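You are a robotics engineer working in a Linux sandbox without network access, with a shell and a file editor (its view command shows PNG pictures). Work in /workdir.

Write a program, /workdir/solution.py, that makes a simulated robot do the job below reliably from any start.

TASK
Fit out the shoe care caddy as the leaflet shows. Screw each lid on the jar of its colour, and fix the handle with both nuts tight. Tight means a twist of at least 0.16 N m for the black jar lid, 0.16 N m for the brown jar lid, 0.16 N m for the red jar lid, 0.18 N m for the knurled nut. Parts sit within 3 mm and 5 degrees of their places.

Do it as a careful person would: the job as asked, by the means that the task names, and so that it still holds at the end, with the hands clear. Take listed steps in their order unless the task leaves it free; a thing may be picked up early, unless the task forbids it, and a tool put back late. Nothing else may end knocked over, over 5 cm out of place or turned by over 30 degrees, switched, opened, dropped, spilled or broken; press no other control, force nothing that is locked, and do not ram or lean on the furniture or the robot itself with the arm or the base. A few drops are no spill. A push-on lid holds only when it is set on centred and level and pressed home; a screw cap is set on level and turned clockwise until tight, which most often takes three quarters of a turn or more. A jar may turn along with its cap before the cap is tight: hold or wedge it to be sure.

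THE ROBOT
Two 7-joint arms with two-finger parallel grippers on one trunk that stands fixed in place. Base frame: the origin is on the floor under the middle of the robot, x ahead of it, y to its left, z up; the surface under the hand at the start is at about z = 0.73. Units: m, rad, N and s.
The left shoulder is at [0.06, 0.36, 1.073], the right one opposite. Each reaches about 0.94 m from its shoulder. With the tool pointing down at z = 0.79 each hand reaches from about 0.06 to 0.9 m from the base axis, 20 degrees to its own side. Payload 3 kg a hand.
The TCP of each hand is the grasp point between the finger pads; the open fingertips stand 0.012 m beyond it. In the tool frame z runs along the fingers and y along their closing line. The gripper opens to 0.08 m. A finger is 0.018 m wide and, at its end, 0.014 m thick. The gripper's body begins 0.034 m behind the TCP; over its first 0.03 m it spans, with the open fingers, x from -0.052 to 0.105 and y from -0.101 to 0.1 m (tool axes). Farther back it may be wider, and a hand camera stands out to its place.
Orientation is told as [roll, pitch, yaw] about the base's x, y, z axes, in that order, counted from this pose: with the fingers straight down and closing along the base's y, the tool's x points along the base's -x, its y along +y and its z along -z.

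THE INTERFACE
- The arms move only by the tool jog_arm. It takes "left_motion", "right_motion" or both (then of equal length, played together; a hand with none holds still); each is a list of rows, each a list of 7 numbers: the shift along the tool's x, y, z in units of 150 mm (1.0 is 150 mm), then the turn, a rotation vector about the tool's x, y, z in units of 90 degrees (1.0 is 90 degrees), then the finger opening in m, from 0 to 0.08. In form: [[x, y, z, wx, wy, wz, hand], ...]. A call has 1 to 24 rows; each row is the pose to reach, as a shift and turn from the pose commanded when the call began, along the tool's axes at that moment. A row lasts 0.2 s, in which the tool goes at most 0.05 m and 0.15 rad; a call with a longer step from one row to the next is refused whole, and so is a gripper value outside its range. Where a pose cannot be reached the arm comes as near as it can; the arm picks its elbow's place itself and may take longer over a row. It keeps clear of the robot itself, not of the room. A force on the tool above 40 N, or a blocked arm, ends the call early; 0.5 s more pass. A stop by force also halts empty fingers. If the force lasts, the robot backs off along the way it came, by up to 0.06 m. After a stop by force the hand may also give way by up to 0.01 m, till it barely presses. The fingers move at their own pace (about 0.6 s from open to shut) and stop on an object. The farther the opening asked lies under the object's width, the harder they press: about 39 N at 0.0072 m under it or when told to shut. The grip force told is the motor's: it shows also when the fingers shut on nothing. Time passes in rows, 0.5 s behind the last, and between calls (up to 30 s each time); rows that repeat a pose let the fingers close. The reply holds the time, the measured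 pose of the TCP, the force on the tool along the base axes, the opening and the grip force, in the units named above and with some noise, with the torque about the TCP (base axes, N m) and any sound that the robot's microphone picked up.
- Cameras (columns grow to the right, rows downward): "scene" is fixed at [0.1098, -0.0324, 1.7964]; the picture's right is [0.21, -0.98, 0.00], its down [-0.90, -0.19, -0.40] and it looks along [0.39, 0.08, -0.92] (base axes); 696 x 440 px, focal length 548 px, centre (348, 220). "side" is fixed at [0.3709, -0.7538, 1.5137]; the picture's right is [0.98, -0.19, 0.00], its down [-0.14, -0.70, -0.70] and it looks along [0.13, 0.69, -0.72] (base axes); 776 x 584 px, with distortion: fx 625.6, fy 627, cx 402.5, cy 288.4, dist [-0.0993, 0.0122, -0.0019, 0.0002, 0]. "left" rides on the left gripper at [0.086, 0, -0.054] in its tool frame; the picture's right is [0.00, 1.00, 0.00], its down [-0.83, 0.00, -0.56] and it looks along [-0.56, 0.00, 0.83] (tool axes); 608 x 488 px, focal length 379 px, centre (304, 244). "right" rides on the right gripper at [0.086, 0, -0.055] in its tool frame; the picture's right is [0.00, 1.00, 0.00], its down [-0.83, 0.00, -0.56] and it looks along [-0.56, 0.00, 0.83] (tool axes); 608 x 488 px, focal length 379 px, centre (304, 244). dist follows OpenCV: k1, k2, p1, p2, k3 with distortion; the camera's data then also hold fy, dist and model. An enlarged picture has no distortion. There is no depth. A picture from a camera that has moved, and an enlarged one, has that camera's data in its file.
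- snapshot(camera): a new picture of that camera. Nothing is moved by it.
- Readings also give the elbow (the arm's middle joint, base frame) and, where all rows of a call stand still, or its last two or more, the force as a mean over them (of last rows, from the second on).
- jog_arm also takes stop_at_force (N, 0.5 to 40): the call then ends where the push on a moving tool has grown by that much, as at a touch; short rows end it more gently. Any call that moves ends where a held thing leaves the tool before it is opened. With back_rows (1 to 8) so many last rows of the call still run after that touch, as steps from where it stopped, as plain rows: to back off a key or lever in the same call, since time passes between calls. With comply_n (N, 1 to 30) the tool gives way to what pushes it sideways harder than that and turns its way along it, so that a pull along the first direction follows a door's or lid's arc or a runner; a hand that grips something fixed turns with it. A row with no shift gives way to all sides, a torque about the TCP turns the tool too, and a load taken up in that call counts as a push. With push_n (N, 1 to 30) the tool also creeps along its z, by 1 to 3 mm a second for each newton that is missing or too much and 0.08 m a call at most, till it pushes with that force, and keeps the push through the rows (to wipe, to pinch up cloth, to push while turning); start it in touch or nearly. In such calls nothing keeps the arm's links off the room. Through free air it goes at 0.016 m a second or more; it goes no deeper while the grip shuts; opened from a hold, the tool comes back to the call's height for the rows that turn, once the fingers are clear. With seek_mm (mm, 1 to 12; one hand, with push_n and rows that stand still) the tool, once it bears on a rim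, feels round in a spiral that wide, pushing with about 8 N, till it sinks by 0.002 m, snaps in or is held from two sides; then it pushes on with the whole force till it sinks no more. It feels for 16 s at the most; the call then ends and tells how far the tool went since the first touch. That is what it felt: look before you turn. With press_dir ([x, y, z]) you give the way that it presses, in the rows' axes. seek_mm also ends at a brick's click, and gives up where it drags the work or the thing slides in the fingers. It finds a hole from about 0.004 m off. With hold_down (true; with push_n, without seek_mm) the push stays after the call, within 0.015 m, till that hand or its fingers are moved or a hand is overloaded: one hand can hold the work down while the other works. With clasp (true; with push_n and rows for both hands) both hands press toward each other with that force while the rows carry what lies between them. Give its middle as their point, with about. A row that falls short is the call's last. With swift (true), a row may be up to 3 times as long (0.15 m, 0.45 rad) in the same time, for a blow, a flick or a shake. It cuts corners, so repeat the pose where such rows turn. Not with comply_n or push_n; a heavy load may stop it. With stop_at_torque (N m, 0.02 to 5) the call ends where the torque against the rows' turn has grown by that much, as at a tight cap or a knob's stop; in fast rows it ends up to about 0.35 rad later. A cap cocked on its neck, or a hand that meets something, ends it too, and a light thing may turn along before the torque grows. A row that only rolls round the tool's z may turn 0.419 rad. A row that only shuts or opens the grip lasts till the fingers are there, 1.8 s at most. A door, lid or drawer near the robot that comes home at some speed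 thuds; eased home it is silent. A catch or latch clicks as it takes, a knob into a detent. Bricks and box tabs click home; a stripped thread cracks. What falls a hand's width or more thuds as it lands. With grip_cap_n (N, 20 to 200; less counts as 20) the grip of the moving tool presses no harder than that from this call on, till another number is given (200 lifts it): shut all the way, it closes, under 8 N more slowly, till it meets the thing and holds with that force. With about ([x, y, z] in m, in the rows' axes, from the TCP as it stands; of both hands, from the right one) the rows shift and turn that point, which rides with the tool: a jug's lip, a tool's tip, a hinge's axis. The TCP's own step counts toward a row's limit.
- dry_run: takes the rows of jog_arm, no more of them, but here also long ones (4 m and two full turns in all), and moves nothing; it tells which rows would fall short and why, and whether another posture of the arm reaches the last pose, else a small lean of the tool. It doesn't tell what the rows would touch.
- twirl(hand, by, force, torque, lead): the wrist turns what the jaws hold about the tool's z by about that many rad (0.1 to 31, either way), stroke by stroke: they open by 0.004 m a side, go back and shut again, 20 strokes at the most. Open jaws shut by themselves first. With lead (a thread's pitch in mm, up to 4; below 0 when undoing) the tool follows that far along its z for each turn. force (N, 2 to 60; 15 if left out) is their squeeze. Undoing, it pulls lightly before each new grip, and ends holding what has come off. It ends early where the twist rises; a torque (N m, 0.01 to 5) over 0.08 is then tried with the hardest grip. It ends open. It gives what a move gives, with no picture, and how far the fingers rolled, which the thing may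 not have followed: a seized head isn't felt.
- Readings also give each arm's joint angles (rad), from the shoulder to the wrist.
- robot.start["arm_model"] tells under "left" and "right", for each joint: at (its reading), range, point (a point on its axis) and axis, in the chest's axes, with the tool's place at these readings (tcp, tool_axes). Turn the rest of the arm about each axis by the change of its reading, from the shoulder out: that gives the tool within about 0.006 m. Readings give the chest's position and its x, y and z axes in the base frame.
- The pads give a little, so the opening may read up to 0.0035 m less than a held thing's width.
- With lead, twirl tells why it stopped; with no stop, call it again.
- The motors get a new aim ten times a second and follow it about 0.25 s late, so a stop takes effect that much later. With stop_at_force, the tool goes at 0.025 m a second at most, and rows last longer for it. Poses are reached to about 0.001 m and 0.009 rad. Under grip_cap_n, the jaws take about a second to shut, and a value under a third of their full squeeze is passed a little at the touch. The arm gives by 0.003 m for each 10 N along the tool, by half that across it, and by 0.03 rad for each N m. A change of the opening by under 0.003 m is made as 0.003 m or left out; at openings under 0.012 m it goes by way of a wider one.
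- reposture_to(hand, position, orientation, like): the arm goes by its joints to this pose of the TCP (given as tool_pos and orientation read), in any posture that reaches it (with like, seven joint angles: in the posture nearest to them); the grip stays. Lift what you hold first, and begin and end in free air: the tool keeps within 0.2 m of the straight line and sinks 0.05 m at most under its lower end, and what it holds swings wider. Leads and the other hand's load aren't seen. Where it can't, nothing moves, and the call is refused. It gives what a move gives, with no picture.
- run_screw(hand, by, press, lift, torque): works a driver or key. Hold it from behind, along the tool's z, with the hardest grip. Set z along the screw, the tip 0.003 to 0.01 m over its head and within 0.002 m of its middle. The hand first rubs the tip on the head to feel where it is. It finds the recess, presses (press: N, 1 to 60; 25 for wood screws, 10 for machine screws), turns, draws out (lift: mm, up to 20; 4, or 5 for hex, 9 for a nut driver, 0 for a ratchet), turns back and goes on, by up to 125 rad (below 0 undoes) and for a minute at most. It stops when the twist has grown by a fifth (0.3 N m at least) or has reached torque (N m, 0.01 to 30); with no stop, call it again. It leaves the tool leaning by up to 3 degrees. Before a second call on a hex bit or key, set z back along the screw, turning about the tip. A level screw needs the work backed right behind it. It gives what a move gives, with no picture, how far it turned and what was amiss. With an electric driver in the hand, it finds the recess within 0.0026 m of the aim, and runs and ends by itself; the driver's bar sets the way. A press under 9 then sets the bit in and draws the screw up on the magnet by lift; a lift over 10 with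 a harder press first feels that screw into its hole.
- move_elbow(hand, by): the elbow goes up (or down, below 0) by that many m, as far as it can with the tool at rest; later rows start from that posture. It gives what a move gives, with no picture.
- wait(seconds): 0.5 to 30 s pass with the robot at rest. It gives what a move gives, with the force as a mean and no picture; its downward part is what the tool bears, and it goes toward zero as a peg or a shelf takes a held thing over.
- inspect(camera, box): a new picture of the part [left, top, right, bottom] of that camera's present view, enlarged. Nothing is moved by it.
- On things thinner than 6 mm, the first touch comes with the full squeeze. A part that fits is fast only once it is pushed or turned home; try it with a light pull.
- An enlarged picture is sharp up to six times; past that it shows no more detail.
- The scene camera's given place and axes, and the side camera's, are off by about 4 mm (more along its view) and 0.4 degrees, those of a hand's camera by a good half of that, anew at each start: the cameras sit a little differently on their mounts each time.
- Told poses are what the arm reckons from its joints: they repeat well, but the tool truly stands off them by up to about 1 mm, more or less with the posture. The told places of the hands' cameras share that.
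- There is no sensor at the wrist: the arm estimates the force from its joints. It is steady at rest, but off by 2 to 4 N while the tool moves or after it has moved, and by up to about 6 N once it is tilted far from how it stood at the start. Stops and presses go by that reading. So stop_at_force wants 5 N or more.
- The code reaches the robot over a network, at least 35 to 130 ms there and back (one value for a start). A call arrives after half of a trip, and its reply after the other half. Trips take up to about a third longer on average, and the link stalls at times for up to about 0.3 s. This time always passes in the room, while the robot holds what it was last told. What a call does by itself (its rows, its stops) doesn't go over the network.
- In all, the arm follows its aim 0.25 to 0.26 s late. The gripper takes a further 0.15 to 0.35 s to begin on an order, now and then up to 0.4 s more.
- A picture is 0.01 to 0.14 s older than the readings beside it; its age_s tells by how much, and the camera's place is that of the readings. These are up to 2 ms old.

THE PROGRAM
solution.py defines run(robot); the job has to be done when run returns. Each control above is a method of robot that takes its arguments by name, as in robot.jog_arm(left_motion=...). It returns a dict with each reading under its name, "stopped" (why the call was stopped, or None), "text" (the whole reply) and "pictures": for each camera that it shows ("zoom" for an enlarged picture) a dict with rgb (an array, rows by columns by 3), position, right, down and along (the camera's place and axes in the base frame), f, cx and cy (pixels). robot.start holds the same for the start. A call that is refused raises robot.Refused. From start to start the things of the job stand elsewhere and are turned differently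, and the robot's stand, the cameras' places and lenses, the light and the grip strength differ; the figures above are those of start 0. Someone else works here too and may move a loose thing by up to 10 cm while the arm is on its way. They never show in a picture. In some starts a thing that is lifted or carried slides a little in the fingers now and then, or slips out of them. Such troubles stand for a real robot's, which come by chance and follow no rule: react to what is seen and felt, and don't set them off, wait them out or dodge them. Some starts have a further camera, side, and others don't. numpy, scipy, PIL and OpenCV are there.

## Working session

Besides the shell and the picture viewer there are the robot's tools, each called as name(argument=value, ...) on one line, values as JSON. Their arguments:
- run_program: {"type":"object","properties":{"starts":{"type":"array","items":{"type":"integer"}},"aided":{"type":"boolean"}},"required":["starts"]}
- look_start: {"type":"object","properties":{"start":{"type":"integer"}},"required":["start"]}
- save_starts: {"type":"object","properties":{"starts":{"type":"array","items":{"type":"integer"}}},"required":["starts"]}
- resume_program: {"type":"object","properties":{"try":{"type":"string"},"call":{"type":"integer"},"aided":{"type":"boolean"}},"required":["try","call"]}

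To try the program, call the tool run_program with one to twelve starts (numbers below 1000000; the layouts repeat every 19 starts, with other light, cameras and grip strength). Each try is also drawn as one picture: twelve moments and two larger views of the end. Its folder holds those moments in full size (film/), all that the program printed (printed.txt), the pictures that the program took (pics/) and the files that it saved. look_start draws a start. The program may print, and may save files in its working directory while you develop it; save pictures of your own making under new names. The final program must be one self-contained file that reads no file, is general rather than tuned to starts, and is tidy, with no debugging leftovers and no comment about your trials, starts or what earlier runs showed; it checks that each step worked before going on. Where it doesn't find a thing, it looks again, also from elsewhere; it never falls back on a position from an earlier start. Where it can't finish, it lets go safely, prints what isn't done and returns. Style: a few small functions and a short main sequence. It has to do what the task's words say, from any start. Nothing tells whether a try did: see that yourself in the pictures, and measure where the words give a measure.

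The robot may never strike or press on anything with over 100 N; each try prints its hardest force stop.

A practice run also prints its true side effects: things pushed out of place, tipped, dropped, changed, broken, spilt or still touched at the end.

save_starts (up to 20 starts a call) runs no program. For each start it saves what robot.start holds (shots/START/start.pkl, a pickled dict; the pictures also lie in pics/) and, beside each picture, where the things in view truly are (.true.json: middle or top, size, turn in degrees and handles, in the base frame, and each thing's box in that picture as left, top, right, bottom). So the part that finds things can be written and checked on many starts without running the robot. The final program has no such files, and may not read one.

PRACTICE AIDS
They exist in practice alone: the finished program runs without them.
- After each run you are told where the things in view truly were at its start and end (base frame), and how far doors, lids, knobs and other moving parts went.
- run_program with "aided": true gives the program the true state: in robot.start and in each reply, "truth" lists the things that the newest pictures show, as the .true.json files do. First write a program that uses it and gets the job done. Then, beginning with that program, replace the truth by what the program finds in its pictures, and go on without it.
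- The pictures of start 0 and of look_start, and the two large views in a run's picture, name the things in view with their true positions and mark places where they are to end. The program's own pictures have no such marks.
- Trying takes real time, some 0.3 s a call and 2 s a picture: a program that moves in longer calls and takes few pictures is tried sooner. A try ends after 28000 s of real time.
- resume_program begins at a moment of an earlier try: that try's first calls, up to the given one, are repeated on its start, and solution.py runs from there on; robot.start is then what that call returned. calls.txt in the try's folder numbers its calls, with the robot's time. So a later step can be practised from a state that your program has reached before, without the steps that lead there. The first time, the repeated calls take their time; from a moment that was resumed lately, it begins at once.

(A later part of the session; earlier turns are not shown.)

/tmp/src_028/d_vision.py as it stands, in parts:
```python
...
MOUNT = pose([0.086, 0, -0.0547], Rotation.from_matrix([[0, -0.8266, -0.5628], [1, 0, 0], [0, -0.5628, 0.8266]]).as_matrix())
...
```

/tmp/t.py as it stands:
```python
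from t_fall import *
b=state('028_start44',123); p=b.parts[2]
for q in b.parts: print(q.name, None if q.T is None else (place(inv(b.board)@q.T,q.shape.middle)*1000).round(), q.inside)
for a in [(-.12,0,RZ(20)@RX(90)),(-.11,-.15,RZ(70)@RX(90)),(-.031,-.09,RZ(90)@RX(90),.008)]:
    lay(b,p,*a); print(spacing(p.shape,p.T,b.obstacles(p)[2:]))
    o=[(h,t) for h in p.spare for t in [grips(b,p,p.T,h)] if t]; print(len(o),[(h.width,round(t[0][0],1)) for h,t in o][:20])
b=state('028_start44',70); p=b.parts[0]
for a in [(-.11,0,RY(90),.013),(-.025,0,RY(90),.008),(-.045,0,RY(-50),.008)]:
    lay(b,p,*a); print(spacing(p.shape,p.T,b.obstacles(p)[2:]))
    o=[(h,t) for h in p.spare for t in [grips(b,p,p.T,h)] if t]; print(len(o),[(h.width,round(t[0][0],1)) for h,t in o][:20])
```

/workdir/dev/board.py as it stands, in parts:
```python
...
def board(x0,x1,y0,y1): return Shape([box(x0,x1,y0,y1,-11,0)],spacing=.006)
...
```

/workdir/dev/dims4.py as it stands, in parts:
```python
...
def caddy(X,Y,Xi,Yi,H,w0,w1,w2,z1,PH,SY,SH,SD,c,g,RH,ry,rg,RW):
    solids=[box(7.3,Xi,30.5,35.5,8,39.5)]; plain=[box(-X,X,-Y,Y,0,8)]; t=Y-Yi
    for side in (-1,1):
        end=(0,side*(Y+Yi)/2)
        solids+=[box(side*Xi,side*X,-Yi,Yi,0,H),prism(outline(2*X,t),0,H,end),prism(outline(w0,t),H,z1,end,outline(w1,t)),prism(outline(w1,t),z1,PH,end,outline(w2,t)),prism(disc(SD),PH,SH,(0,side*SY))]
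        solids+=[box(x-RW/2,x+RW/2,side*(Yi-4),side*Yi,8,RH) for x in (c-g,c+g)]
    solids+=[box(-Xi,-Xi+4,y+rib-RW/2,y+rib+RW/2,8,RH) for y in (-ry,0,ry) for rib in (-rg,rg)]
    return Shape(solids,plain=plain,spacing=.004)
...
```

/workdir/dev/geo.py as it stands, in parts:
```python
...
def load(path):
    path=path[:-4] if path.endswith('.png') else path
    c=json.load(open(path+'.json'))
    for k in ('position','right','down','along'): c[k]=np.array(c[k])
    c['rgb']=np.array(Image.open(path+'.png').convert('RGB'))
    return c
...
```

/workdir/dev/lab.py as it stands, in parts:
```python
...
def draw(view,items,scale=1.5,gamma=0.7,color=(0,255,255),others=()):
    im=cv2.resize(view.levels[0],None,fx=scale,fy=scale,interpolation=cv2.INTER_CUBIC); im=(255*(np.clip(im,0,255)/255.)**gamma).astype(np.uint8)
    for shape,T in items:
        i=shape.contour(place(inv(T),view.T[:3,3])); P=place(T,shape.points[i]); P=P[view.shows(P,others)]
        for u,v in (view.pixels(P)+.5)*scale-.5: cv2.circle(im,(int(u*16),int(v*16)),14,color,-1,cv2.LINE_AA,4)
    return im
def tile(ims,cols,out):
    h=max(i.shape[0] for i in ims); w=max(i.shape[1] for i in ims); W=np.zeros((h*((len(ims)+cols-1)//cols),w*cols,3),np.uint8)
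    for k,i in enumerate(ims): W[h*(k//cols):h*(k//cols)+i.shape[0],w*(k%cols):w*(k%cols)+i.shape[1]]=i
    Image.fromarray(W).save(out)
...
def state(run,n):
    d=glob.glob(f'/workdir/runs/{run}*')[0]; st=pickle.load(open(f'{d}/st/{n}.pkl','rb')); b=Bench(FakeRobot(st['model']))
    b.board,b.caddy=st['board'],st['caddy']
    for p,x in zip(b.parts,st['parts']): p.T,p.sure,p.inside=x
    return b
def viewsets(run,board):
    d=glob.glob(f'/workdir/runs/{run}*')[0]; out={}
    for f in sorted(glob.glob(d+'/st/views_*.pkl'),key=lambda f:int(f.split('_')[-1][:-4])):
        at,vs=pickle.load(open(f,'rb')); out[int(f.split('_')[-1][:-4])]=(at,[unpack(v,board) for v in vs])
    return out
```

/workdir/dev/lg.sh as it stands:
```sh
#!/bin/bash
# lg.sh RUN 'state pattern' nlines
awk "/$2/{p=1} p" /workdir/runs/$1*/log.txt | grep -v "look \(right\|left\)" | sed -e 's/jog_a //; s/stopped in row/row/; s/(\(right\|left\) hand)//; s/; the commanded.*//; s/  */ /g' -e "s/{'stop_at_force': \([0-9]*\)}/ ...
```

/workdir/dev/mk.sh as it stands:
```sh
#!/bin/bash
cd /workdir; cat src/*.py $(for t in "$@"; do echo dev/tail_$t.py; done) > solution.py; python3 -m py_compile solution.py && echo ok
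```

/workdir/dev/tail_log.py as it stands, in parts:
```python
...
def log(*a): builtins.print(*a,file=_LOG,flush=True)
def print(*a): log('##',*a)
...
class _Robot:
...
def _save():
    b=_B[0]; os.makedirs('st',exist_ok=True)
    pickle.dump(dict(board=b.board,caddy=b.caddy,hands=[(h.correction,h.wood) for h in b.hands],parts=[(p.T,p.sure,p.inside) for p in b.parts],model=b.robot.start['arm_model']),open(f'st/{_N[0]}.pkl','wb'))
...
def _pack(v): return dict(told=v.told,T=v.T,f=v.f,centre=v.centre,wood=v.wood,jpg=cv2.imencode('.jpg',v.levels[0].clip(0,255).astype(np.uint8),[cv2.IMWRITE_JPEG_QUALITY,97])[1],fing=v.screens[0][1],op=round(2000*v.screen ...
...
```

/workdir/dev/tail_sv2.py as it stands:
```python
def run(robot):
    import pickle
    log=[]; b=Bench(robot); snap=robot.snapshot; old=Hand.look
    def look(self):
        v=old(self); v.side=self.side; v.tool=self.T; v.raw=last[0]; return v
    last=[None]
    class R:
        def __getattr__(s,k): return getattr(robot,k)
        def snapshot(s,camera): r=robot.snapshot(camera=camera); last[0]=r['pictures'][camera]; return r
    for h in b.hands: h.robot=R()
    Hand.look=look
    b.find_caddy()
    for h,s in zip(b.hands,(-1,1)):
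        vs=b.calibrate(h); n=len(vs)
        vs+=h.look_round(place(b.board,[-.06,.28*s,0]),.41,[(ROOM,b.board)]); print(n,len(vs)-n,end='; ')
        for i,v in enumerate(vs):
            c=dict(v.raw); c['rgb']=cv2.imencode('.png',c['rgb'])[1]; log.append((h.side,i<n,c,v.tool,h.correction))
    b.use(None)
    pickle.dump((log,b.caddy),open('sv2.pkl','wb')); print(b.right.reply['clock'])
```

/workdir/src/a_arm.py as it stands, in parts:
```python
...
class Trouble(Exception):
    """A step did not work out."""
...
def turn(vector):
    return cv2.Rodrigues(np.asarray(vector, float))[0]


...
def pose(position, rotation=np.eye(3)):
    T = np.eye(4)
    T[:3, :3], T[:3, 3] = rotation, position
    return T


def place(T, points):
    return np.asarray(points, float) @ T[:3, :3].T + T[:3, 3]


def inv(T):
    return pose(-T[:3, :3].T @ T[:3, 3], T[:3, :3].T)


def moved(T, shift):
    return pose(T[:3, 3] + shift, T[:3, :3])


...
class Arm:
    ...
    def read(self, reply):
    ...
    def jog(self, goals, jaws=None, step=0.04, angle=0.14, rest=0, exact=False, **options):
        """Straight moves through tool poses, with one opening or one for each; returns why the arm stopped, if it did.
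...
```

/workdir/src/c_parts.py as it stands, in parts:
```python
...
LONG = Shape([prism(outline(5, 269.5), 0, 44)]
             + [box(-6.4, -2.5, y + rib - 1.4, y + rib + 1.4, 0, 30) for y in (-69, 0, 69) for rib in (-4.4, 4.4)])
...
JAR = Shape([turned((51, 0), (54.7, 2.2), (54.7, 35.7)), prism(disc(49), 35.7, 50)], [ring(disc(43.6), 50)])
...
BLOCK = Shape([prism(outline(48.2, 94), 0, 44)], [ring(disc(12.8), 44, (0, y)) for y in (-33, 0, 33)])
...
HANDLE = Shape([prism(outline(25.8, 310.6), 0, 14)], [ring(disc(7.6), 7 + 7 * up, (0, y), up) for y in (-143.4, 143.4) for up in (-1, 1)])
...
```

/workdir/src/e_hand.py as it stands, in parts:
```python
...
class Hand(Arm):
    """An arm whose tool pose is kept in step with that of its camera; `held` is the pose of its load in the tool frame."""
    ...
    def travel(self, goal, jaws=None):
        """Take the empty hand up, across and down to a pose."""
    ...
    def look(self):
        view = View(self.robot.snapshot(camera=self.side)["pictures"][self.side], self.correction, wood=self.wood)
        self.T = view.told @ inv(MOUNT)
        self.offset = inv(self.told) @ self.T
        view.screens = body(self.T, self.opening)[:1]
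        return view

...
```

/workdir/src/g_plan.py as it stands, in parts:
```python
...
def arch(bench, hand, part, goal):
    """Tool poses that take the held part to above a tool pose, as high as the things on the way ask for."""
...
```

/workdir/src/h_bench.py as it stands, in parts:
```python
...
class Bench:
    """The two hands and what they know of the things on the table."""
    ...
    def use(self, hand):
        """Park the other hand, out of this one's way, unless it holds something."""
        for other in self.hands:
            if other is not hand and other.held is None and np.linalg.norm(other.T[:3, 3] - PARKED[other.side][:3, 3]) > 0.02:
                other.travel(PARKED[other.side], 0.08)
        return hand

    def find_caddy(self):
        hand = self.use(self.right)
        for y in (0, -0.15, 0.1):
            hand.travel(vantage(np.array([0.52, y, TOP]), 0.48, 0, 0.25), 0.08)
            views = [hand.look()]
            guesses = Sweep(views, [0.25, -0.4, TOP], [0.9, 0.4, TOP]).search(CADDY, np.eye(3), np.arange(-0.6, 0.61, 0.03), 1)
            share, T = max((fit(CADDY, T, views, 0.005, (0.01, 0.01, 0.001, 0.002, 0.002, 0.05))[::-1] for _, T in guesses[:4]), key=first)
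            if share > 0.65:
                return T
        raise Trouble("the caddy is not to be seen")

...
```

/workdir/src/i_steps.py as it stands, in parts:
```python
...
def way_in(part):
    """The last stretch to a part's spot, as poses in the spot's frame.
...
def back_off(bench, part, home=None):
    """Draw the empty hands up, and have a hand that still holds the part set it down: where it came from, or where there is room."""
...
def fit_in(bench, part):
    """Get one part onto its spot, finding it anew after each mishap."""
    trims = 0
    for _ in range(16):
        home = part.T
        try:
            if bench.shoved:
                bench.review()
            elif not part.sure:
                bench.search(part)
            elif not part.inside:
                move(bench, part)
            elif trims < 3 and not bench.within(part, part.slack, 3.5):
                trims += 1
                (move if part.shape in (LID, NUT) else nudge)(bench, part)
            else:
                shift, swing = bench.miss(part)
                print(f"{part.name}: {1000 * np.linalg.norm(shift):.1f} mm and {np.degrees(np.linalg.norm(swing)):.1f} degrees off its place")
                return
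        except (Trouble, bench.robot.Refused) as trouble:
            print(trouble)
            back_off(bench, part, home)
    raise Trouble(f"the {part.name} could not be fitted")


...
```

```bash
cd /workdir; for r in 029_start57 029_start58; do echo $r; awk '/STATE.*black lid/{p=1} /STATE.*sponge/{p=0} p' runs/$r/log.txt | awk '/STATE/{printf "\n%s\n",$0} /Tz/{s=$0; sub(/.*F \[/,"",s); sub(/op=[0-9.]*/,"",s); sub(/stopped in row/,"STOP",s); sub(/\(.*/,"",s); gsub(/ +/," ",s); printf "[%s; ",s} /height/{printf "H%s\n",$2}' | grep -v "H[2-6]\." ; done; dev/lg.sh 029_start57 'STATE.*nut' 200 200 | grep "twirl\|height\|STATE"; grep -h "sound\|heard" runs/029*/log.txt | cut -c1-200 | head; sed -n 1,3p runs/029_start57/calls.txt
```

```text
029_start57

STATE 260 black lid
[-3 1 17] Tz 0.26 ; [-1 2 17] Tz 0.01 ; [-2 3 17] Tz 0.13 ; H1.7
[-3 2 20] Tz -0.05 ; [-2 3 18] Tz 0.11 ; [-4 1 18] Tz -0.05 ; H0.6
[-3 1 17] Tz 0.1 ; [-2 2 15] Tz 0.05 ; [-4 3 16] Tz 0.12 ; H-0.1
[-1 2 0] Tz -0.02 STOP 6 ; H-0.3
[-2 0 19] Tz 0.22 ; [-2 1 16] Tz 0.21 ; [-1 2 18] Tz 0.08 ; H-0.4

STATE 361 brown lid
[-2 3 17] Tz -0.05 ; [-3 2 18] Tz 0.0 ; [-2 0 15] Tz 0.07 ; H1.6
[-2 1 14] Tz 0.05 ; [-3 1 18] Tz -0.09 ; [-3 1 18] Tz -0.09 ; H0.4
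[-4 0 19] Tz 0.22 ; [-3 1 18] Tz 0.04 ; [-2 2 18] Tz 0.19 ; H0.4
[-3 2 20] Tz 0.22 ; [-2 2 17] Tz -0.1 ; [-4 0 18] Tz 0.11 ; H0.3
[-1 0 2] Tz 0.07 ; H0.2
[-1 0 1] Tz 0.0 ; H0.3
[-1 2 2] Tz 0.02 ; H0.3

STATE 470 red lid
[-4 1 16] Tz -0.02 ; H1.3
[-2 1 16] Tz 0.07 ; H0.4
[ 0 -1 13] Tz 0.21 ; H0.3
[-4 1 18] Tz 0.0 ; H0.2
[0 1 0] Tz 0.09 ; H0.2
029_start58

STATE 244 black lid
[ 0 -3 18] Tz -0.14 ; [-1 3 19] Tz 0.03 ; [-2 -1 16] Tz -0.03 ; H0.9
[ 0 2 16] Tz -0.06 ; [-1 2 19] Tz -0.04 ; [ 0 2 17] Tz 0.03 ; H0.2
[-2 0 16] Tz 0.01 ; [ 0 -2 15] Tz -0.02 ; [ 1 -2 17] Tz -0.01 ; H-0.1
[-3 2 18] Tz 0.1 ; [ 2 -2 17] Tz -0.1 ; [-1 -3 17] Tz 0.11 ; H-0.1
[ 1 -1 0] Tz -0.04 ; H-0.1

STATE 355 brown lid
[ 0 0 16] Tz 0.0 ; [-1 2 17] Tz -0.05 ; [ 0 0 19] Tz -0.03 ; H1.8
[ 0 2 15] Tz -0.05 ; [ 0 0 16] Tz -0.05 ; [-1 1 18] Tz -0.08 ; H0.6
[-1 1 19] Tz -0.12 ; [-1 0 18] Tz 0.05 ; [ 0 -2 18] Tz -0.07 ; H0.2
[-2 -1 16] Tz -0.1 ; [ 0 -1 17] Tz 0.0 ; [-2 -2 17] Tz 0.0 ; H0.1
[ 0 -1 16] Tz -0.07 ; [-1 -1 16] Tz -0.07 ; [-2 0 18] Tz 0.06 ; H0.2
[-4 -1 19] Tz 0.04 ; [ 0 0 18] Tz -0.13 ; [ 0 -3 19] Tz 0.0 ; H0.2
[0 0 3] Tz -0.1 ; H0.2

STATE 476 red lid
[-4 3 17] Tz -0.1 ; H1.4
[-2 -1 16] Tz 0.03 ; H0.2
[-1 0 18] Tz 0.04 ; H0.3
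[-1 0 20] Tz 0.01 ; H0.2
[ 1 -1 0] Tz -0.15 ; H0.2
STATE 715 nut
 height 6.0
 #761 twirl l t=1262 [568.9 135.4 894.3] [-0.01 0. -1.33] F [0 0 1] Tz 0.04 op=36.4 {'by': 5.0} 
 height 5.2
 #764 twirl l t=1294 [568.2 135.4 894.1] [0. 0. 2.24] F [0 2 1] Tz 0.16 op=36.4 {'by': 9.0} 
 height 3.4
 #767 twirl l t=1334 [566.5 135.6 893.3] [-0. 0. 2.66] F [-2 2 1] Tz 0.07 op=37.4 {'by': 9.0} 
 height 2.2
 #770 twirl l t=1373 [566.6 135.7 891. ] [-0.01 0. 3.07] F [-2 1 1] Tz 0.05 op=37.4 {'by': 9.0} 
 height 0.5
 #773 twirl l t=1410 [566.6 136.4 890.3] [-0. 0. -2.34] F [-1 1 1] Tz 0.1 op=36.4 {'by': 9.0} the twist at the wrist rose to the torque asked for
 height -0.2
STATE 778 nut
 height 6.0
 #839 twirl r t=1546 [ 569.7 -153.3 895. ] [-0. 0. -1.31] F [-1 0 0] Tz -0.21 op=37.4 {'by': 5.0} 
 height 5.2
 #842 twirl r t=1584 [ 569.7 -153.3 893.9] [ 0. -0. -0.89] F [1 0 0] Tz -0.09 op=36.4 {'by': 9.0} 
 height 3.8
 #845 twirl r t=1623 [ 568.4 -154. 892.3] [ 0. -0.01 -0.46] F [-1 0 1] Tz -0.11 op=37.4 {'by': 9.0} 
 height 2.4
 #848 twirl r t=1664 [ 567.3 -154.9 890.2] [-0. 0.01 -0.05] F [ 0 -1 1] Tz -0.11 op=37.4 {'by': 9.0} 
 height 0.6
 #851 twirl r t=1709 [ 565.6 -157.1 888.9] [ 0. -0. 0.8] F [0 0 0] Tz -0.2 op=36.4 {'by': 9.0} the twist at the wrist rose to the torque asked for
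 height -0.4
1 1.0 s jog_arm
2 2.4 s reposture_to
3 3.4 s jog_arm
```

```bash
cd /workdir; cat > dev/tail_drop.py <<'E'


# ---- dev: let go of parts in mid-carry, to practise the recovery
CFG=eval(open('/workdir/dev/drop.txt').read())
class Skip(Exception): pass
_RNG=[None]; _DROPPED=collections.Counter(); _TRUTH=[[]]
_call=_Robot.__getattr__
def _getattr(s,k):
    f=_call(s,k)
    def call(**a):
        r=f(**a)
        if r.get('truth'): _TRUTH[0]=r['truth']
        return r
    return call
_Robot.__getattr__=_getattr
_insert=insert
def insert(bench,hand,part,put):
    k=bench.parts.index(part)
    if _RNG[0] is None: _RNG[0]=np.random.default_rng(int(1e6*abs(bench.board[0,3])+CFG.get('seed',0)))
    if _DROPPED[k]<CFG['drop'].count(k):
        _DROPPED[k]+=1
        facing=min(part.turns,key=lambda S:np.linalg.norm((bench.goal(part)@S-put@hand.held)[:3,:3]))
        goal=bench.goal(part)@way_in(part)[0]@facing@inv(hand.held); path=[hand.T]+arch(bench,hand,part,goal)+[goal]
        L=np.r_[0,np.cumsum([np.linalg.norm((a-b)[:3,3])+.05*np.linalg.norm((a-b)[:3,:3]) for a,b in zip(path,path[1:])])]
        u=_RNG[0].uniform(*CFG.get('span',(.1,1)))*L[-1]; i=int(np.searchsorted(L,u)); f=(u-L[i-1])/(L[i]-L[i-1])
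        end=moved(path[i-1],(path[i]-path[i-1])[:3,3]*f)@pose([0,0,0],turn(_RNG[0].normal(0,CFG.get('wobble',.08),3)*(u>.03)))
        hand.jog(path[1:i]+[end],rest=1); hand.jog(hand.T,min(hand.opening+.006,.08),rest=3); hand.jog(hand.T,0.0,rest=2)
        part.T=hand.T@hand.held
        raise Trouble(f'DROP {part.name} at {(place(inv(bench.board)@part.T,part.shape.middle)*1000).round()}')
    return _insert(bench,hand,part,put)
_search=Bench.search
def _new_search(self,part):
    try: _search(self,part)
    except Trouble as e:
        if 'not to be seen' in str(e): raise Skip(e)
        raise
    finally:
        word=part.name.split()[-1]
        log('   truth',[(t['name'],(place(inv(self.board),t['centre'])*1000).round().tolist()) for t in _TRUTH[0] if t['name'].endswith(word) and 'centre' in t])
    m=place(part.T,part.shape.middle); d=min([np.linalg.norm(m-t['centre']) for t in _TRUTH[0] if t['name'].endswith(word) and 'centre' in t]+[9.999])
    print(f'found {(place(inv(self.board),m)*1000).round()} z{part.T[:3,2].round(1)} err {d*1000:.0f}')
Bench.search=_new_search
_route2=route; _NONE=collections.Counter()
def route(bench,part):
    w,step=_route2(bench,part)
    if step!='insert': print(step,w.hand and w.hand.side,w.hold and w.hold.width)
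    if not w.hand:
        _NONE[id(part)]+=1
        if _NONE[id(part)]>1: raise Skip('no route')
    return w,step
_fit_in2=fit_in
def fit_in(bench,part):
    k=bench.parts.index(part)
    if k>CFG['last']: raise Trouble('end of practice')
    if k in CFG.get('omit',()): return
    try: _fit_in2(bench,part)
    except (Skip,Trouble) as e:
        print('SKIP',part.name,e); back_off(bench,part)
        if part.shape in (LONG,BLOCK,HANDLE): raise Trouble('needed')
E
echo "dict(drop=[1,2,3],last=3)" > dev/drop.txt; dev/mk.sh log drop; python3 -c "
import json,glob
print(json.load(open(glob.glob('shots/0/**/*scene*true.json',recursive=True)[0]))[:1] if isinstance(json.load(open(glob.glob('shots/0/**/*scene*true.json',recursive=True)[0])),list) else str(json.load(open(glob.glob('shots/0/**/*scene*true.json',recursive=True)[0])))[:600])"; grep -n "truth" dev/tail_survey.py dev/tail_sv2.py | head -5
```

```text
ok
{'time_s': 0.0, 'things': [{'name': 'long divider', 'centre': [0.441, -0.009, 0.763], 'size': [0.27, 0.009, 0.044], 'yaw': -90.0, 'tilt': 0, 'foot_top_z': [0.741, 0.785], 'box': [307, 261, 446, 297]}, {'name': 'short divider', 'centre': [0.473, -0.214, 0.763], 'size': [0.005, 0.063, 0.044], 'yaw': -90.0, 'tilt': 0, 'foot_top_z': [0.741, 0.785], 'box': [477, 267, 487, 304]}, {'name': 'short divider', 'centre': [0.473, -0.256, 0.763], 'size': [0.005, 0.063, 0.044], 'yaw': -90.0, 'tilt': 0, 'foot_top_z': [0.741, 0.785], 'box': [498, 271, 509, 308]}, {'name': 'short divider', 'centre': [0.473, -0.
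dev/tail_survey.py:9:        log.append((A.side,tag,c,A.T.copy(),A.q.copy(),A.opening,r.get('truth'))); return c
```

run_program(starts=[59,60], aided=true)

```text
start 59: the program ran to its end; ended at 1275 s after 595 calls; force stops 0; side effects: none; picture: runs/030_start59/film.png
truly, at the start (base frame, m): long divider middle [0.391, 0.041, 0.763], turned -90.0 degrees; short divider middle [0.423, -0.164, 0.763], turned -90.0 degrees; short divider middle [0.423, -0.206, 0.763], turned -90.0 degrees; short divider middle [0.423, -0.248, 0.763], turned -90.0 degrees; black cream jar middle [0.649, 0.391, 0.76], turned -2.0 degrees; black cream dauber middle [0.338, -0.184, 0.789], turned -90.0 degrees; brown cream jar middle [0.476, 0.407, 0.766], turned -166.0 degrees; brown cream dauber middle [0.338, -0.239, 0.789], turned -90.0 degrees; red cream jar middle [0.379, 0.365, 0.766], turned -4.0 degrees; red cream dauber middle [0.338, -0.294, 0.789], turned -90.0 degrees; dauber block middle [0.592, -0.16, 0.763], turned -170.0 degrees; shine sponge middle [0.677, -0.058, 0.754], turned 63.0 degrees; horsehair brush middle [0.573, -0.299, 0.763], turned 127.0 degrees; caddy handle middle [0.335, 0.041, 0.748], turned -90.0 degrees; black jar lid middle [0.626, 0.274, 0.747], turned -94.0 degrees; brown jar lid middle [0.515, 0.263, 0.748], turned -172.0 degrees
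truly, at the end (base frame, m): long divider middle [0.538, 0.038, 0.771], turned -93.0 degrees; short divider middle [0.509, 0.109, 0.771], turned -93.0 degrees; short divider middle [0.502, -0.029, 0.771], turned 86.0 degrees; short divider middle [0.46, -0.158, 0.75], turned -9.0 degrees; black cream jar middle [0.649, 0.391, 0.76], turned -2.0 degrees; black cream dauber middle [0.338, -0.184, 0.789], turned -90.0 degrees; brown cream jar middle [0.476, 0.407, 0.766], turned -166.0 degrees; brown cream dauber middle [0.338, -0.239, 0.789], turned -90.0 degrees; red cream jar middle [0.379, 0.365, 0.766], turned -4.0 degrees; red cream dauber middle [0.338, -0.294, 0.789], turned -90.0 degrees; dauber block middle [0.592, -0.16, 0.763], turned -170.0 degrees; shine sponge middle [0.677, -0.058, 0.754], turned 63.0 degrees; horsehair brush middle [0.573, -0.299, 0.763], turned 127.0 degrees; caddy handle middle [0.335, 0.041, 0.748], turned -90.0 degrees; black jar lid middle [0.626, 0.274, 0.747], turned -94.0 degrees; brown jar lid middle [0.515, 0.263, 0.748], turned -172.0 degrees
1417s; long divider: 0.4/0.2 | DROP short divider at [ -95. -207.   71.] | found [ -95. -206.   22.] z[-0. -0.  1.] err 0 | short divider: 1.3/0.2 | DROP short divider at [ -94. -248.   78.] | found [ -96. -295.   22.] z[-0. -0.  1.] err 3 | the short divider is not where it should be | found [ 142. -275.   -1.] z[-0.2  0.9  0.5] err 196 | pass right 0.044 | the short divider is not where it should be | found [-39.  97.  33.] z[1. 0. 0.] err 31 | pass right 0.044 | the fingers did not close on the short divider | found [27. 93. 30.] z[-0. -0.  1.] err 44 | pass None None | no hand can take the short divider as it lies | found [22. 22. 30.] z[ 0. -0.  1.] err 27 | pass left 0.063 | the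 fingers met something on their way to the short divider | found [21. -3. 30.] z[ 0. -0.  1.] err 2 | pass left 0.063 | the fingers met something on their way to the short divider | found [ 15. -95.  31.] z[0. 0. 1.] err 91 | pass None None | SKIP short divider no route | DROP short divider at [ -47. -188.  126.] | found [ -54. -295.   10.] z[-0.7  0.7  0.1] err 0 | pass right 0.063 | short divider: 1.3/0.4 | Stopping: end of practice. Not done: short divider, black jar, brown jar, red jar, black l

start 60: the program ran to its end; ended at 1590 s after 649 calls; force stops 0; side effects: none; picture: runs/030_start60/film.png
truly, at the start (base frame, m): long divider middle [0.391, -0.109, 0.763], turned -90.0 degrees; short divider middle [0.423, -0.314, 0.763], turned -90.0 degrees; short divider middle [0.423, -0.356, 0.763], turned -90.0 degrees; short divider middle [0.423, -0.398, 0.763], turned -90.0 degrees; black cream jar middle [0.619, 0.297, 0.762], turned -5.0 degrees; black cream dauber middle [0.338, -0.334, 0.789], turned -90.0 degrees; brown cream jar middle [0.466, 0.296, 0.762], turned -117.0 degrees; brown cream dauber middle [0.338, -0.389, 0.789], turned -90.0 degrees; red cream jar middle [0.29, 0.268, 0.762], turned -12.0 degrees; red cream dauber middle [0.338, -0.444, 0.789], turned -90.0 degrees; dauber block middle [0.513, -0.423, 0.763], turned 85.0 degrees; shine sponge middle [0.674, -0.277, 0.754], turned 90.0 degrees; horsehair brush middle [0.689, -0.166, 0.757], turned -42.0 degrees; caddy handle middle [0.314, -0.122, 0.748], turned -88.0 degrees; black jar lid middle [0.631, 0.173, 0.746], turned 179.0 degrees; brown jar lid middle [0.488, 0.136, 0.748], turned -90.0 degrees
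truly, at the end (base frame, m): long divider middle [0.521, -0.109, 0.771], turned -90.0 degrees; short divider middle [0.489, -0.04, 0.771], turned 90.0 degrees; short divider middle [0.501, -0.212, 0.775], turned 180.0 degrees; short divider middle [0.347, -0.211, 0.753], turned 2.0 degrees; black cream jar middle [0.619, 0.298, 0.762], turned -5.0 degrees; black cream dauber middle [0.338, -0.334, 0.789], turned -90.0 degrees; brown cream jar middle [0.466, 0.296, 0.762], turned -117.0 degrees; brown cream dauber middle [0.338, -0.389, 0.789], turned -90.0 degrees; red cream jar middle [0.289, 0.268, 0.762], turned -11.0 degrees; red cream dauber middle [0.338, -0.444, 0.789], turned -90.0 degrees; dauber block middle [0.513, -0.423, 0.763], turned 85.0 degrees; shine sponge middle [0.674, -0.277, 0.754], turned 90.0 degrees; horsehair brush middle [0.689, -0.166, 0.757], turned -43.0 degrees; caddy handle middle [0.314, -0.122, 0.748], turned -88.0 degrees; black jar lid middle [0.631, 0.173, 0.746], turned 179.0 degrees; brown jar lid middle [0.488, 0.136, 0.748], turned -90.0 degrees
1842s; long divider: 0.9/0.1 | DROP short divider at [ -88. -189.  105.] | found [-101. -199.   13.] z[ 0.1  1.  -0. ] err 1 | pass right 0.063 | short divider: 1.3/0.4 | DROP short divider at [ -38. -105.  174.] | found [  85. -257.   57.] z[-0.  0.  1.] err 186 | the short divider is not where it should be | found [ 166. -303.   26.] z[-0.5 -0.1  0.9] err 262 | the fingers did not close on the short divider | found [ 166. -274.   25.] z[-0.5 -0.1  0.9] err 250 | the fingers did not close on the short divider | found [ 166. -304.   26.] z[-0.5 -0.1  0.9] err 262 | the fingers did not close on the short divider | found [-189.   54.   54.] z[-0.  1. -0.] err 162 | pass right 0.005 |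 the fingers did not close on the short divider | found [  8. -26.  57.] z[-0.2 -1.   0. ] err 38 | pass right 0.044 | the short divider is not where it should be | found [ 155. -227.    6.] z[-0.1  0.   1. ] err 214 | the short divider is not where it should be | found [247.  13.  83.] z[ 0.9  0.5 -0.1] err 251 | SKIP short divider the short divider could not be fitted | DROP short divider at [ -35. -143.  183.] | found [-171. -102.   10.] z[ 0.1  1.  -0. ] err 1 | pass None None | no hand can take the short divider as it lies | found [-171. -102.   10.] z[-0.1 -1.   0. ] err 1 | pass None None | SKIP short divider no route | Stopping: end of practice. Not done: short divider, short divider, black jar, brown jar, r
```

```bash
cd /workdir; grep "locate short\|truth\|##\|^==" runs/030_start59/log.txt | cut -c1-230 | sed -n 6,60p; ls runs/030_start59/st runs/030_start60/st | tr '\n' ' '
```

```text
== short divider right insert cost=2.4 hold=0.28 w=0.005 take [ -108.  -206.    42.    -8.   -11. -3138.] put [  -45.    68.    49.     2.     3. -3140.] 1s
## DROP short divider at [ -95. -207.   71.]
  locate short divider ways=1 0.83 [ -95. -206.   22.] [-0. -0.  1.] 2s
   truth [('long divider', [2.0, -1.0, 30.0]), ('short divider', [-95.0, -206.0, 22.0]), ('short divider', [-96.0, -248.0, 22.0]), ('short divider', [-96.0, -290.0, 23.0])]
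## found [ -95. -206.   22.] z[-0. -0.  1.] err 0
== short divider right insert cost=2.4 hold=0.28 w=0.005 take [-109. -206.   42.   -6.   -3. 3124.] put [  -45.    68.    49.     2.     3. -3140.] 1s
## short divider: 1.3 mm and 0.2 degrees off its place
== short divider right insert cost=1.6 hold=0.00 w=0.005 take [  -95.  -248.    42.     5.    18. -3141.] put [ -30.   -1.   49.    0.   -4. 3139.] 0s
## DROP short divider at [ -94. -248.   78.]
  locate short divider ways=1 0.65 [ -95. -296.   22.] [-0.04  0.07  1.  ] 15s
  locate short divider ways=25 0.31 [-186. -154.   69.] [-0. -0.  1.] 12s
  locate short divider ways=1 0.71 [ -96. -295.   22.] [-0.01 -0.    1.  ] 7s
   truth [('long divider', [3.0, -1.0, 30.0]), ('short divider', [-29.0, 68.0, 30.0]), ('short divider', [-52.0, -282.0, 28.0]), ('short divider', [-96.0, -292.0, 23.0])]
## found [ -96. -295.   22.] z[-0. -0.  1.] err 3
== short divider right insert cost=3.9 hold=0.00 w=0.005 take [ -96. -295.   42.  -20.   -4. 3131.] put [ -30.   -1.   49.    0.   -4. 3139.] 1s
## the short divider is not where it should be
  locate short divider ways=1 0.39 [  -8. -395.   22.] [ 0.01 -0.08  1.  ] 13s
  locate short divider ways=25 0.45 [ -97. -277.   28.] [ 0.02 -0.75  0.66] 14s
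  locate short divider ways=1 0.52 [-221.  -70.   21.] [-0.18 -0.    0.98] 16s
  locate short divider ways=25 0.44 [ 102. -203.   70.] [-0.18 -0.91  0.38] 19s
  locate short divider ways=1 0.45 [-223.  126.   20.] [-0.28 -0.02  0.96] 19s
  locate short divider ways=25 0.51 [-40.  94.  29.] [1.   0.01 0.01] 20s
  locate short divider ways=1 0.47 [-216.   62.   19.] [0.05 0.01 1.  ] 17s
  locate short divider ways=25 0.39 [-172.  -30.   78.] [-0.03  0.96  0.29] 23s
  locate short divider ways=1 0.63 [ -94. -294.   22.] [-0.03 -0.04  1.  ] 16s
  locate short divider ways=25 0.40 [-173.  -82.   83.] [ 0.   -1.   -0.01] 21s
  locate short divider ways=1 0.56 [192. 137.  12.] [-0.15  0.02  0.99] 20s
  locate short divider ways=25 0.51 [228. 111.  66.] [0.06 0.57 0.82] 23s
  locate short divider ways=1 0.55 [90. 10. 16.] [-0.52 -0.01  0.85] 19s
  locate short divider ways=25 0.47 [233. 125.   6.] [ 0.5  -0.04  0.86] 21s
  locate short divider ways=1 0.45 [ 89. -76.  16.] [0.1  0.06 0.99] 17s
  locate short divider ways=25 0.52 [ 142. -275.   -1.] [-0.23  0.86  0.45] 26s
   truth [('long divider', [3.0, -1.0, 30.0]), ('short divider', [-29.0, 68.0, 30.0]), ('short divider', [-52.0, -282.0, 28.0]), ('short divider', [-96.0, -292.0, 23.0])]
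## found [ 142. -275.   -1.] z[-0.2  0.9  0.5] err 196
== short divider right pass cost=6.7 hold=1.51 w=0.044 take [ 160. -280.   18.  478.  -15.  240.] put False 10s
## pass right 0.044
## the short divider is not where it should be
  locate short divider ways=1 0.38 [ 114. -259.   15.] [0.11 0.06 0.99] 14s
  locate short divider ways=25 0.39 [ 158. -268.   32.] [-0.56 -0.11  0.82] 16s
  locate short divider ways=1 0.56 [ 80. -69.  16.] [-0.07 -0.02  1.  ] 18s
  locate short divider ways=25 0.50 [ 164. -235.   31.] [-0.45 -0.09  0.89] 28s
  locate short divider ways=1 0.47 [-222.  106.   21.] [-0.24 -0.01  0.97] 20s
  locate short divider ways=25 0.52 [-39.  97.  33.] [1.   0.01 0.02] 25s
   truth [('long divider', [3.0, -1.0, 30.0]), ('short divider', [-29.0, 68.0, 30.0]), ('short divider', [-52.0, -282.0, 28.0]), ('short divider', [-96.0, -292.0, 23.0])]
## found [-39.  97.  33.] z[1. 0. 0.] err 31
== short divider right pass cost=10.0 hold=1.51 w=0.044 take [ -40.   81.   54.  -46.   16. 1584.] put False 12s
## pass right 0.044
## the fingers did not close on the short divider
  locate short divider ways=1 0.68 [26. 84. 30.] [-0.  0.  1.] 3s
  locate short divider ways=25 0.71 [27. 93. 30.] [-0.02 -0.    1.  ] 7s
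   truth [('long divider', [19.0, -4.0, 30.0]), ('short divider', [-9.0, 67.0, 30.0]), ('short divider', [-52.0, -282.0, 28.0]), ('short divider', [-96.0, -292.0, 23.0])]
## found [27. 93. 30.] z[-0. -0.  1.] err 44
== short divider None pass cost=inf 5s
## pass None None
## no hand can take the short divider as it lies
runs/030_start59/st: 130.pkl 154.pkl 187.pkl 202.pkl 228.pkl 243.pkl 261.pkl 276.pkl 294.pkl 312.pkl 327.pkl 345.pkl 37.pkl 371.pkl 386.pkl 404.pkl 438.pkl 455.pkl 483.pkl 511.pkl 513.pkl 548.pkl 70.pkl 94.pkl views_130.pkl views_187.pkl views_202.pkl views_22.pkl views_228.pkl views_243.pkl views_261.pkl views_276.pkl views_294.pkl views_312.pkl views_327.pkl views_345.pkl views_37.pkl views_371.pkl views_386.pkl views_404.pkl views_438.pkl views_455.pkl views_483.pkl views_511.pkl views_548.pkl views_55.pkl views_70.pkl  runs/030_start60/st: 130.pkl 174.pkl 209.pkl 224.pkl 250.pkl 265.pkl 294.pkl 309.pkl 338.pkl 353.pkl 37.pkl 382.pkl 397.pkl 415.pkl 447.pkl 462.pkl 488.pkl 503.pkl 529.pkl 544.pkl 546.pkl 576.pkl 591.pkl 609.pkl 627.pkl 644.pkl 70.pkl 97.pkl views_130.pkl views_209.pkl views_22.pkl views_224.pkl views_250.pkl views_265.pkl views_294.pkl views_309.pkl views_338.pkl views_353.pkl views_37.pkl views_382.pkl views_397.pkl views_415.pkl views_447.pkl views_462.pkl views_488.pkl views_503.pkl views_529.pkl views_544.pkl views_55.pkl views_576.pkl views_591.pkl views_609.pkl views_627.pkl views_644.pkl views_70.pkl 
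```

View /workdir/runs/030_start59/film.png

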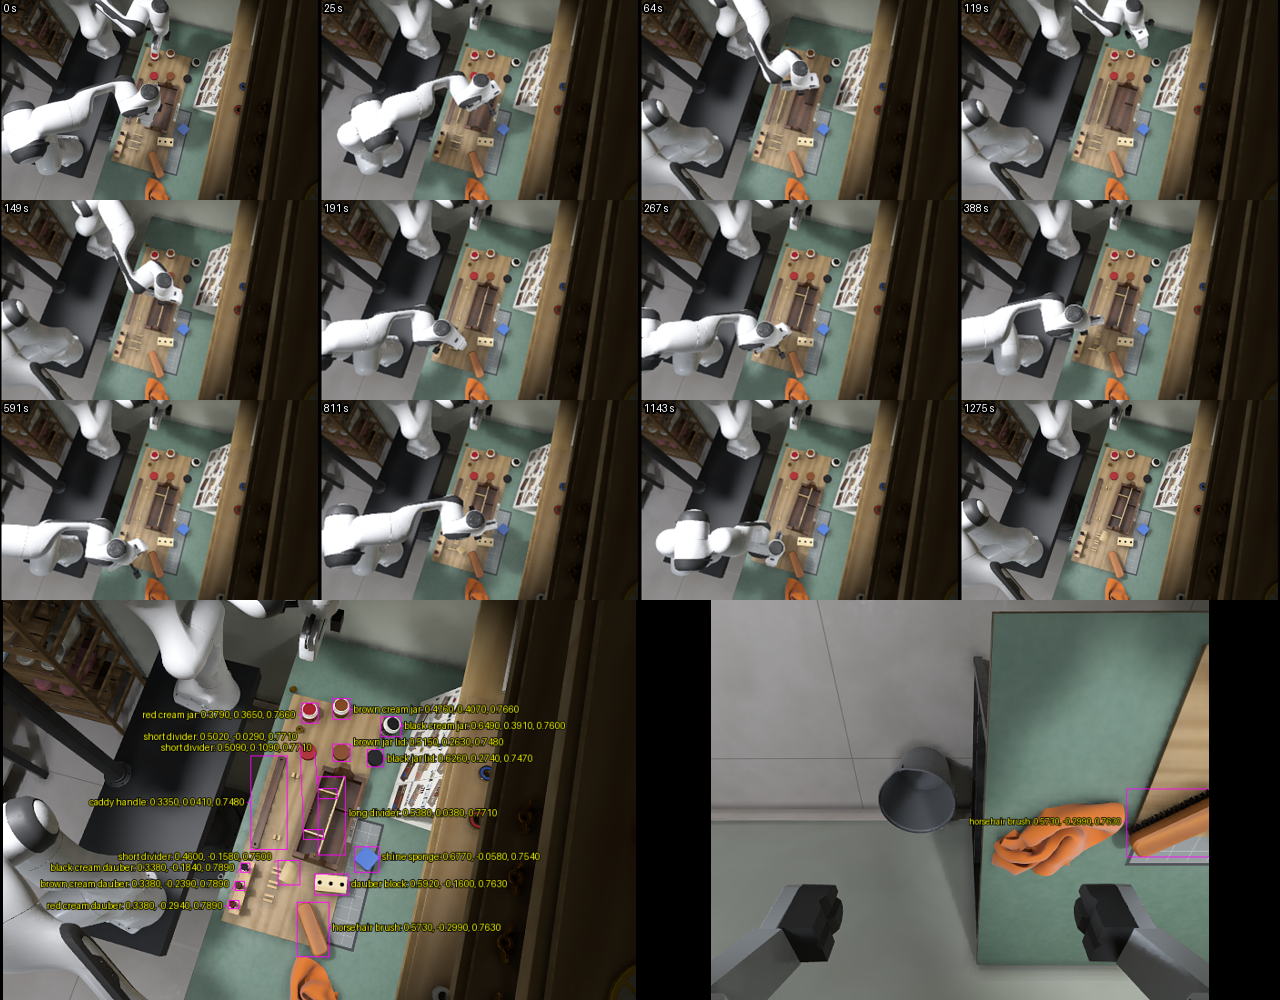

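```bash
cd /workdir/dev; grep "locate short\|truth\|##" ../runs/030_start60/log.txt | cut -c1-200 | sed -n 10,16p; cat > /tmp/t.py <<'E'
from lab import *
ims=[]
for run,n in (('030_start59',187),('030_start60',209)):
    b=state(run,n); at,vs=viewsets(run,b.board)[n]; print(at,len(vs))
    for v in vs[:3]: ims.append(draw(v,[],0.9))
tile(ims,3,'/tmp/p.png')
E
PYTHONPATH=.:$PYTHONPATH python3 /tmp/t.py
```

```text
## pass right 0.063
## short divider: 1.3 mm and 0.4 degrees off its place
## DROP short divider at [ -38. -105.  174.]
  locate short divider ways=1 0.55 [  17. -155.    3.] [ 0.02 -0.26  0.97] 14s
  locate short divider ways=25 0.39 [  70. -197.   57.] [-0.    0.03  1.  ] 14s
  locate short divider ways=1 0.53 [ 152. -229.    9.] [-0.03 -0.12  0.99] 16s
  locate short divider ways=25 0.52 [  85. -257.   57.] [-0.    0.04  1.  ] 22s
(np.float64(-0.09392973567561261), np.float64(-0.2476233491413368), 0.27) 5
(np.float64(-0.0384096759753544), np.float64(-0.10465914054534897), 0.27) 5
```

View /tmp/p.png

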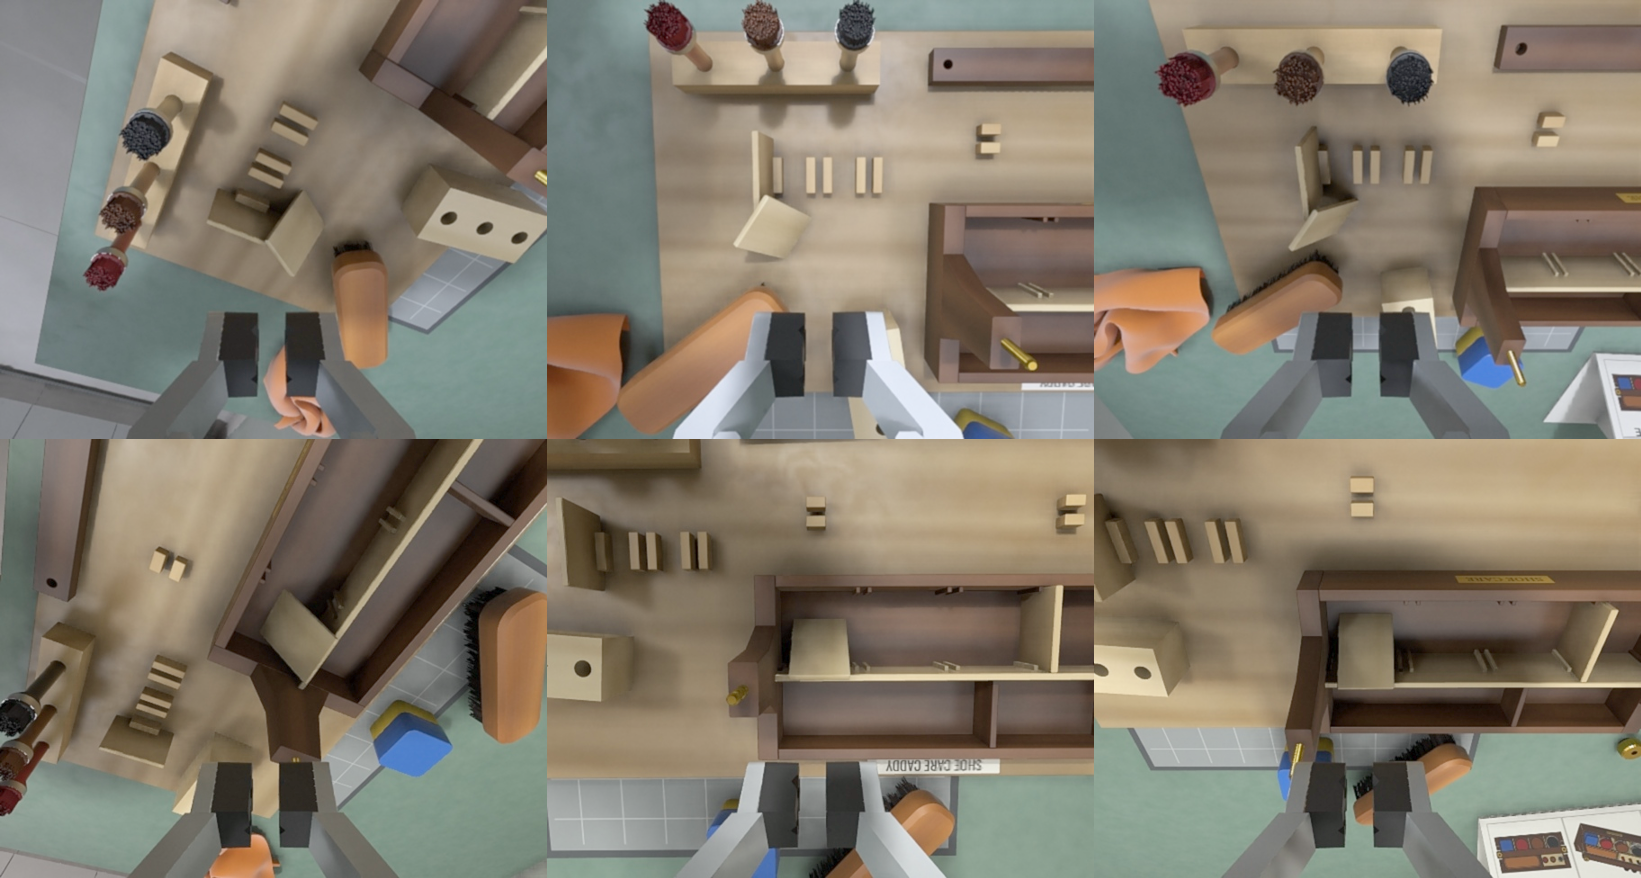

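```bash
cd /workdir; cat > dev/tail_data.py <<'E'


# ---- dev: after each drop, repeat the survey's views and save them
_ST=[]
_round=Hand.look_round
def _new_round(self,*a):
    vs=_round(self,*a)
    if len(_ST)<4: _ST.append([self,a[0],[v.told@inv(MOUNT) for v in vs],[_pack(v) for v in vs]])
    return vs
Hand.look_round=_new_round
def _data_search(self,part):
    if not _DROPPED[self.parts.index(part)]: return _new_search(self,part)
    m=place(part.T,part.shape.middle); hand=self.left if place(inv(self.board),m)[1]>0.02 else self.right; out=[]; truth={}
    self.use(hand)
    for st in _ST:
        if st[0] is hand:
            vs=[]
            for T in st[2]:
                hand.travel(T,0.08 if hand.jaws<.08 else None); vs.append(_pack(hand.look()))
                truth.update({(t['name'],tuple(t['centre'])):t for t in _TRUTH[0] if 'centre' in t})
            out.append((st[3],vs)); st[3]=vs
    _save(); pickle.dump((self.parts.index(part),out,list(truth.values())),open(f'st/case_{_N[0]}.pkl','wb'))
    part.T=self.goal(part) if part.shape in (JAR,BLOCK) and False else None
    raise Skip('data')
Bench.search=_data_search
Bench.goal=lambda self,part: self.caddy@part.spot
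Bench.review=lambda self:None
def fit_in(bench,part):
    k=bench.parts.index(part)
    if _RNG[0] is None:
        _RNG[0]=np.random.default_rng(int(1e6*abs(bench.board[0,3])))
        if bench.board[1,3]>CFG['split']: CFG['drop']=[j for j in CFG['drop'] if j not in (0,1,4)]
    if part.T is None: return
    try: _fit_in2(bench,part)
    except (Skip,Trouble) as e:
        bench.shoved=False; back_off(bench,part)
E
echo "dict(drop=list(range(19)),last=19,split=-0.03,span=(.25,1))" > dev/drop.txt; sed -i 's/^    for _ in range(16):/    for _ in range(16):/' src/i_steps.py; dev/mk.sh log drop data
```

```text
ok
```

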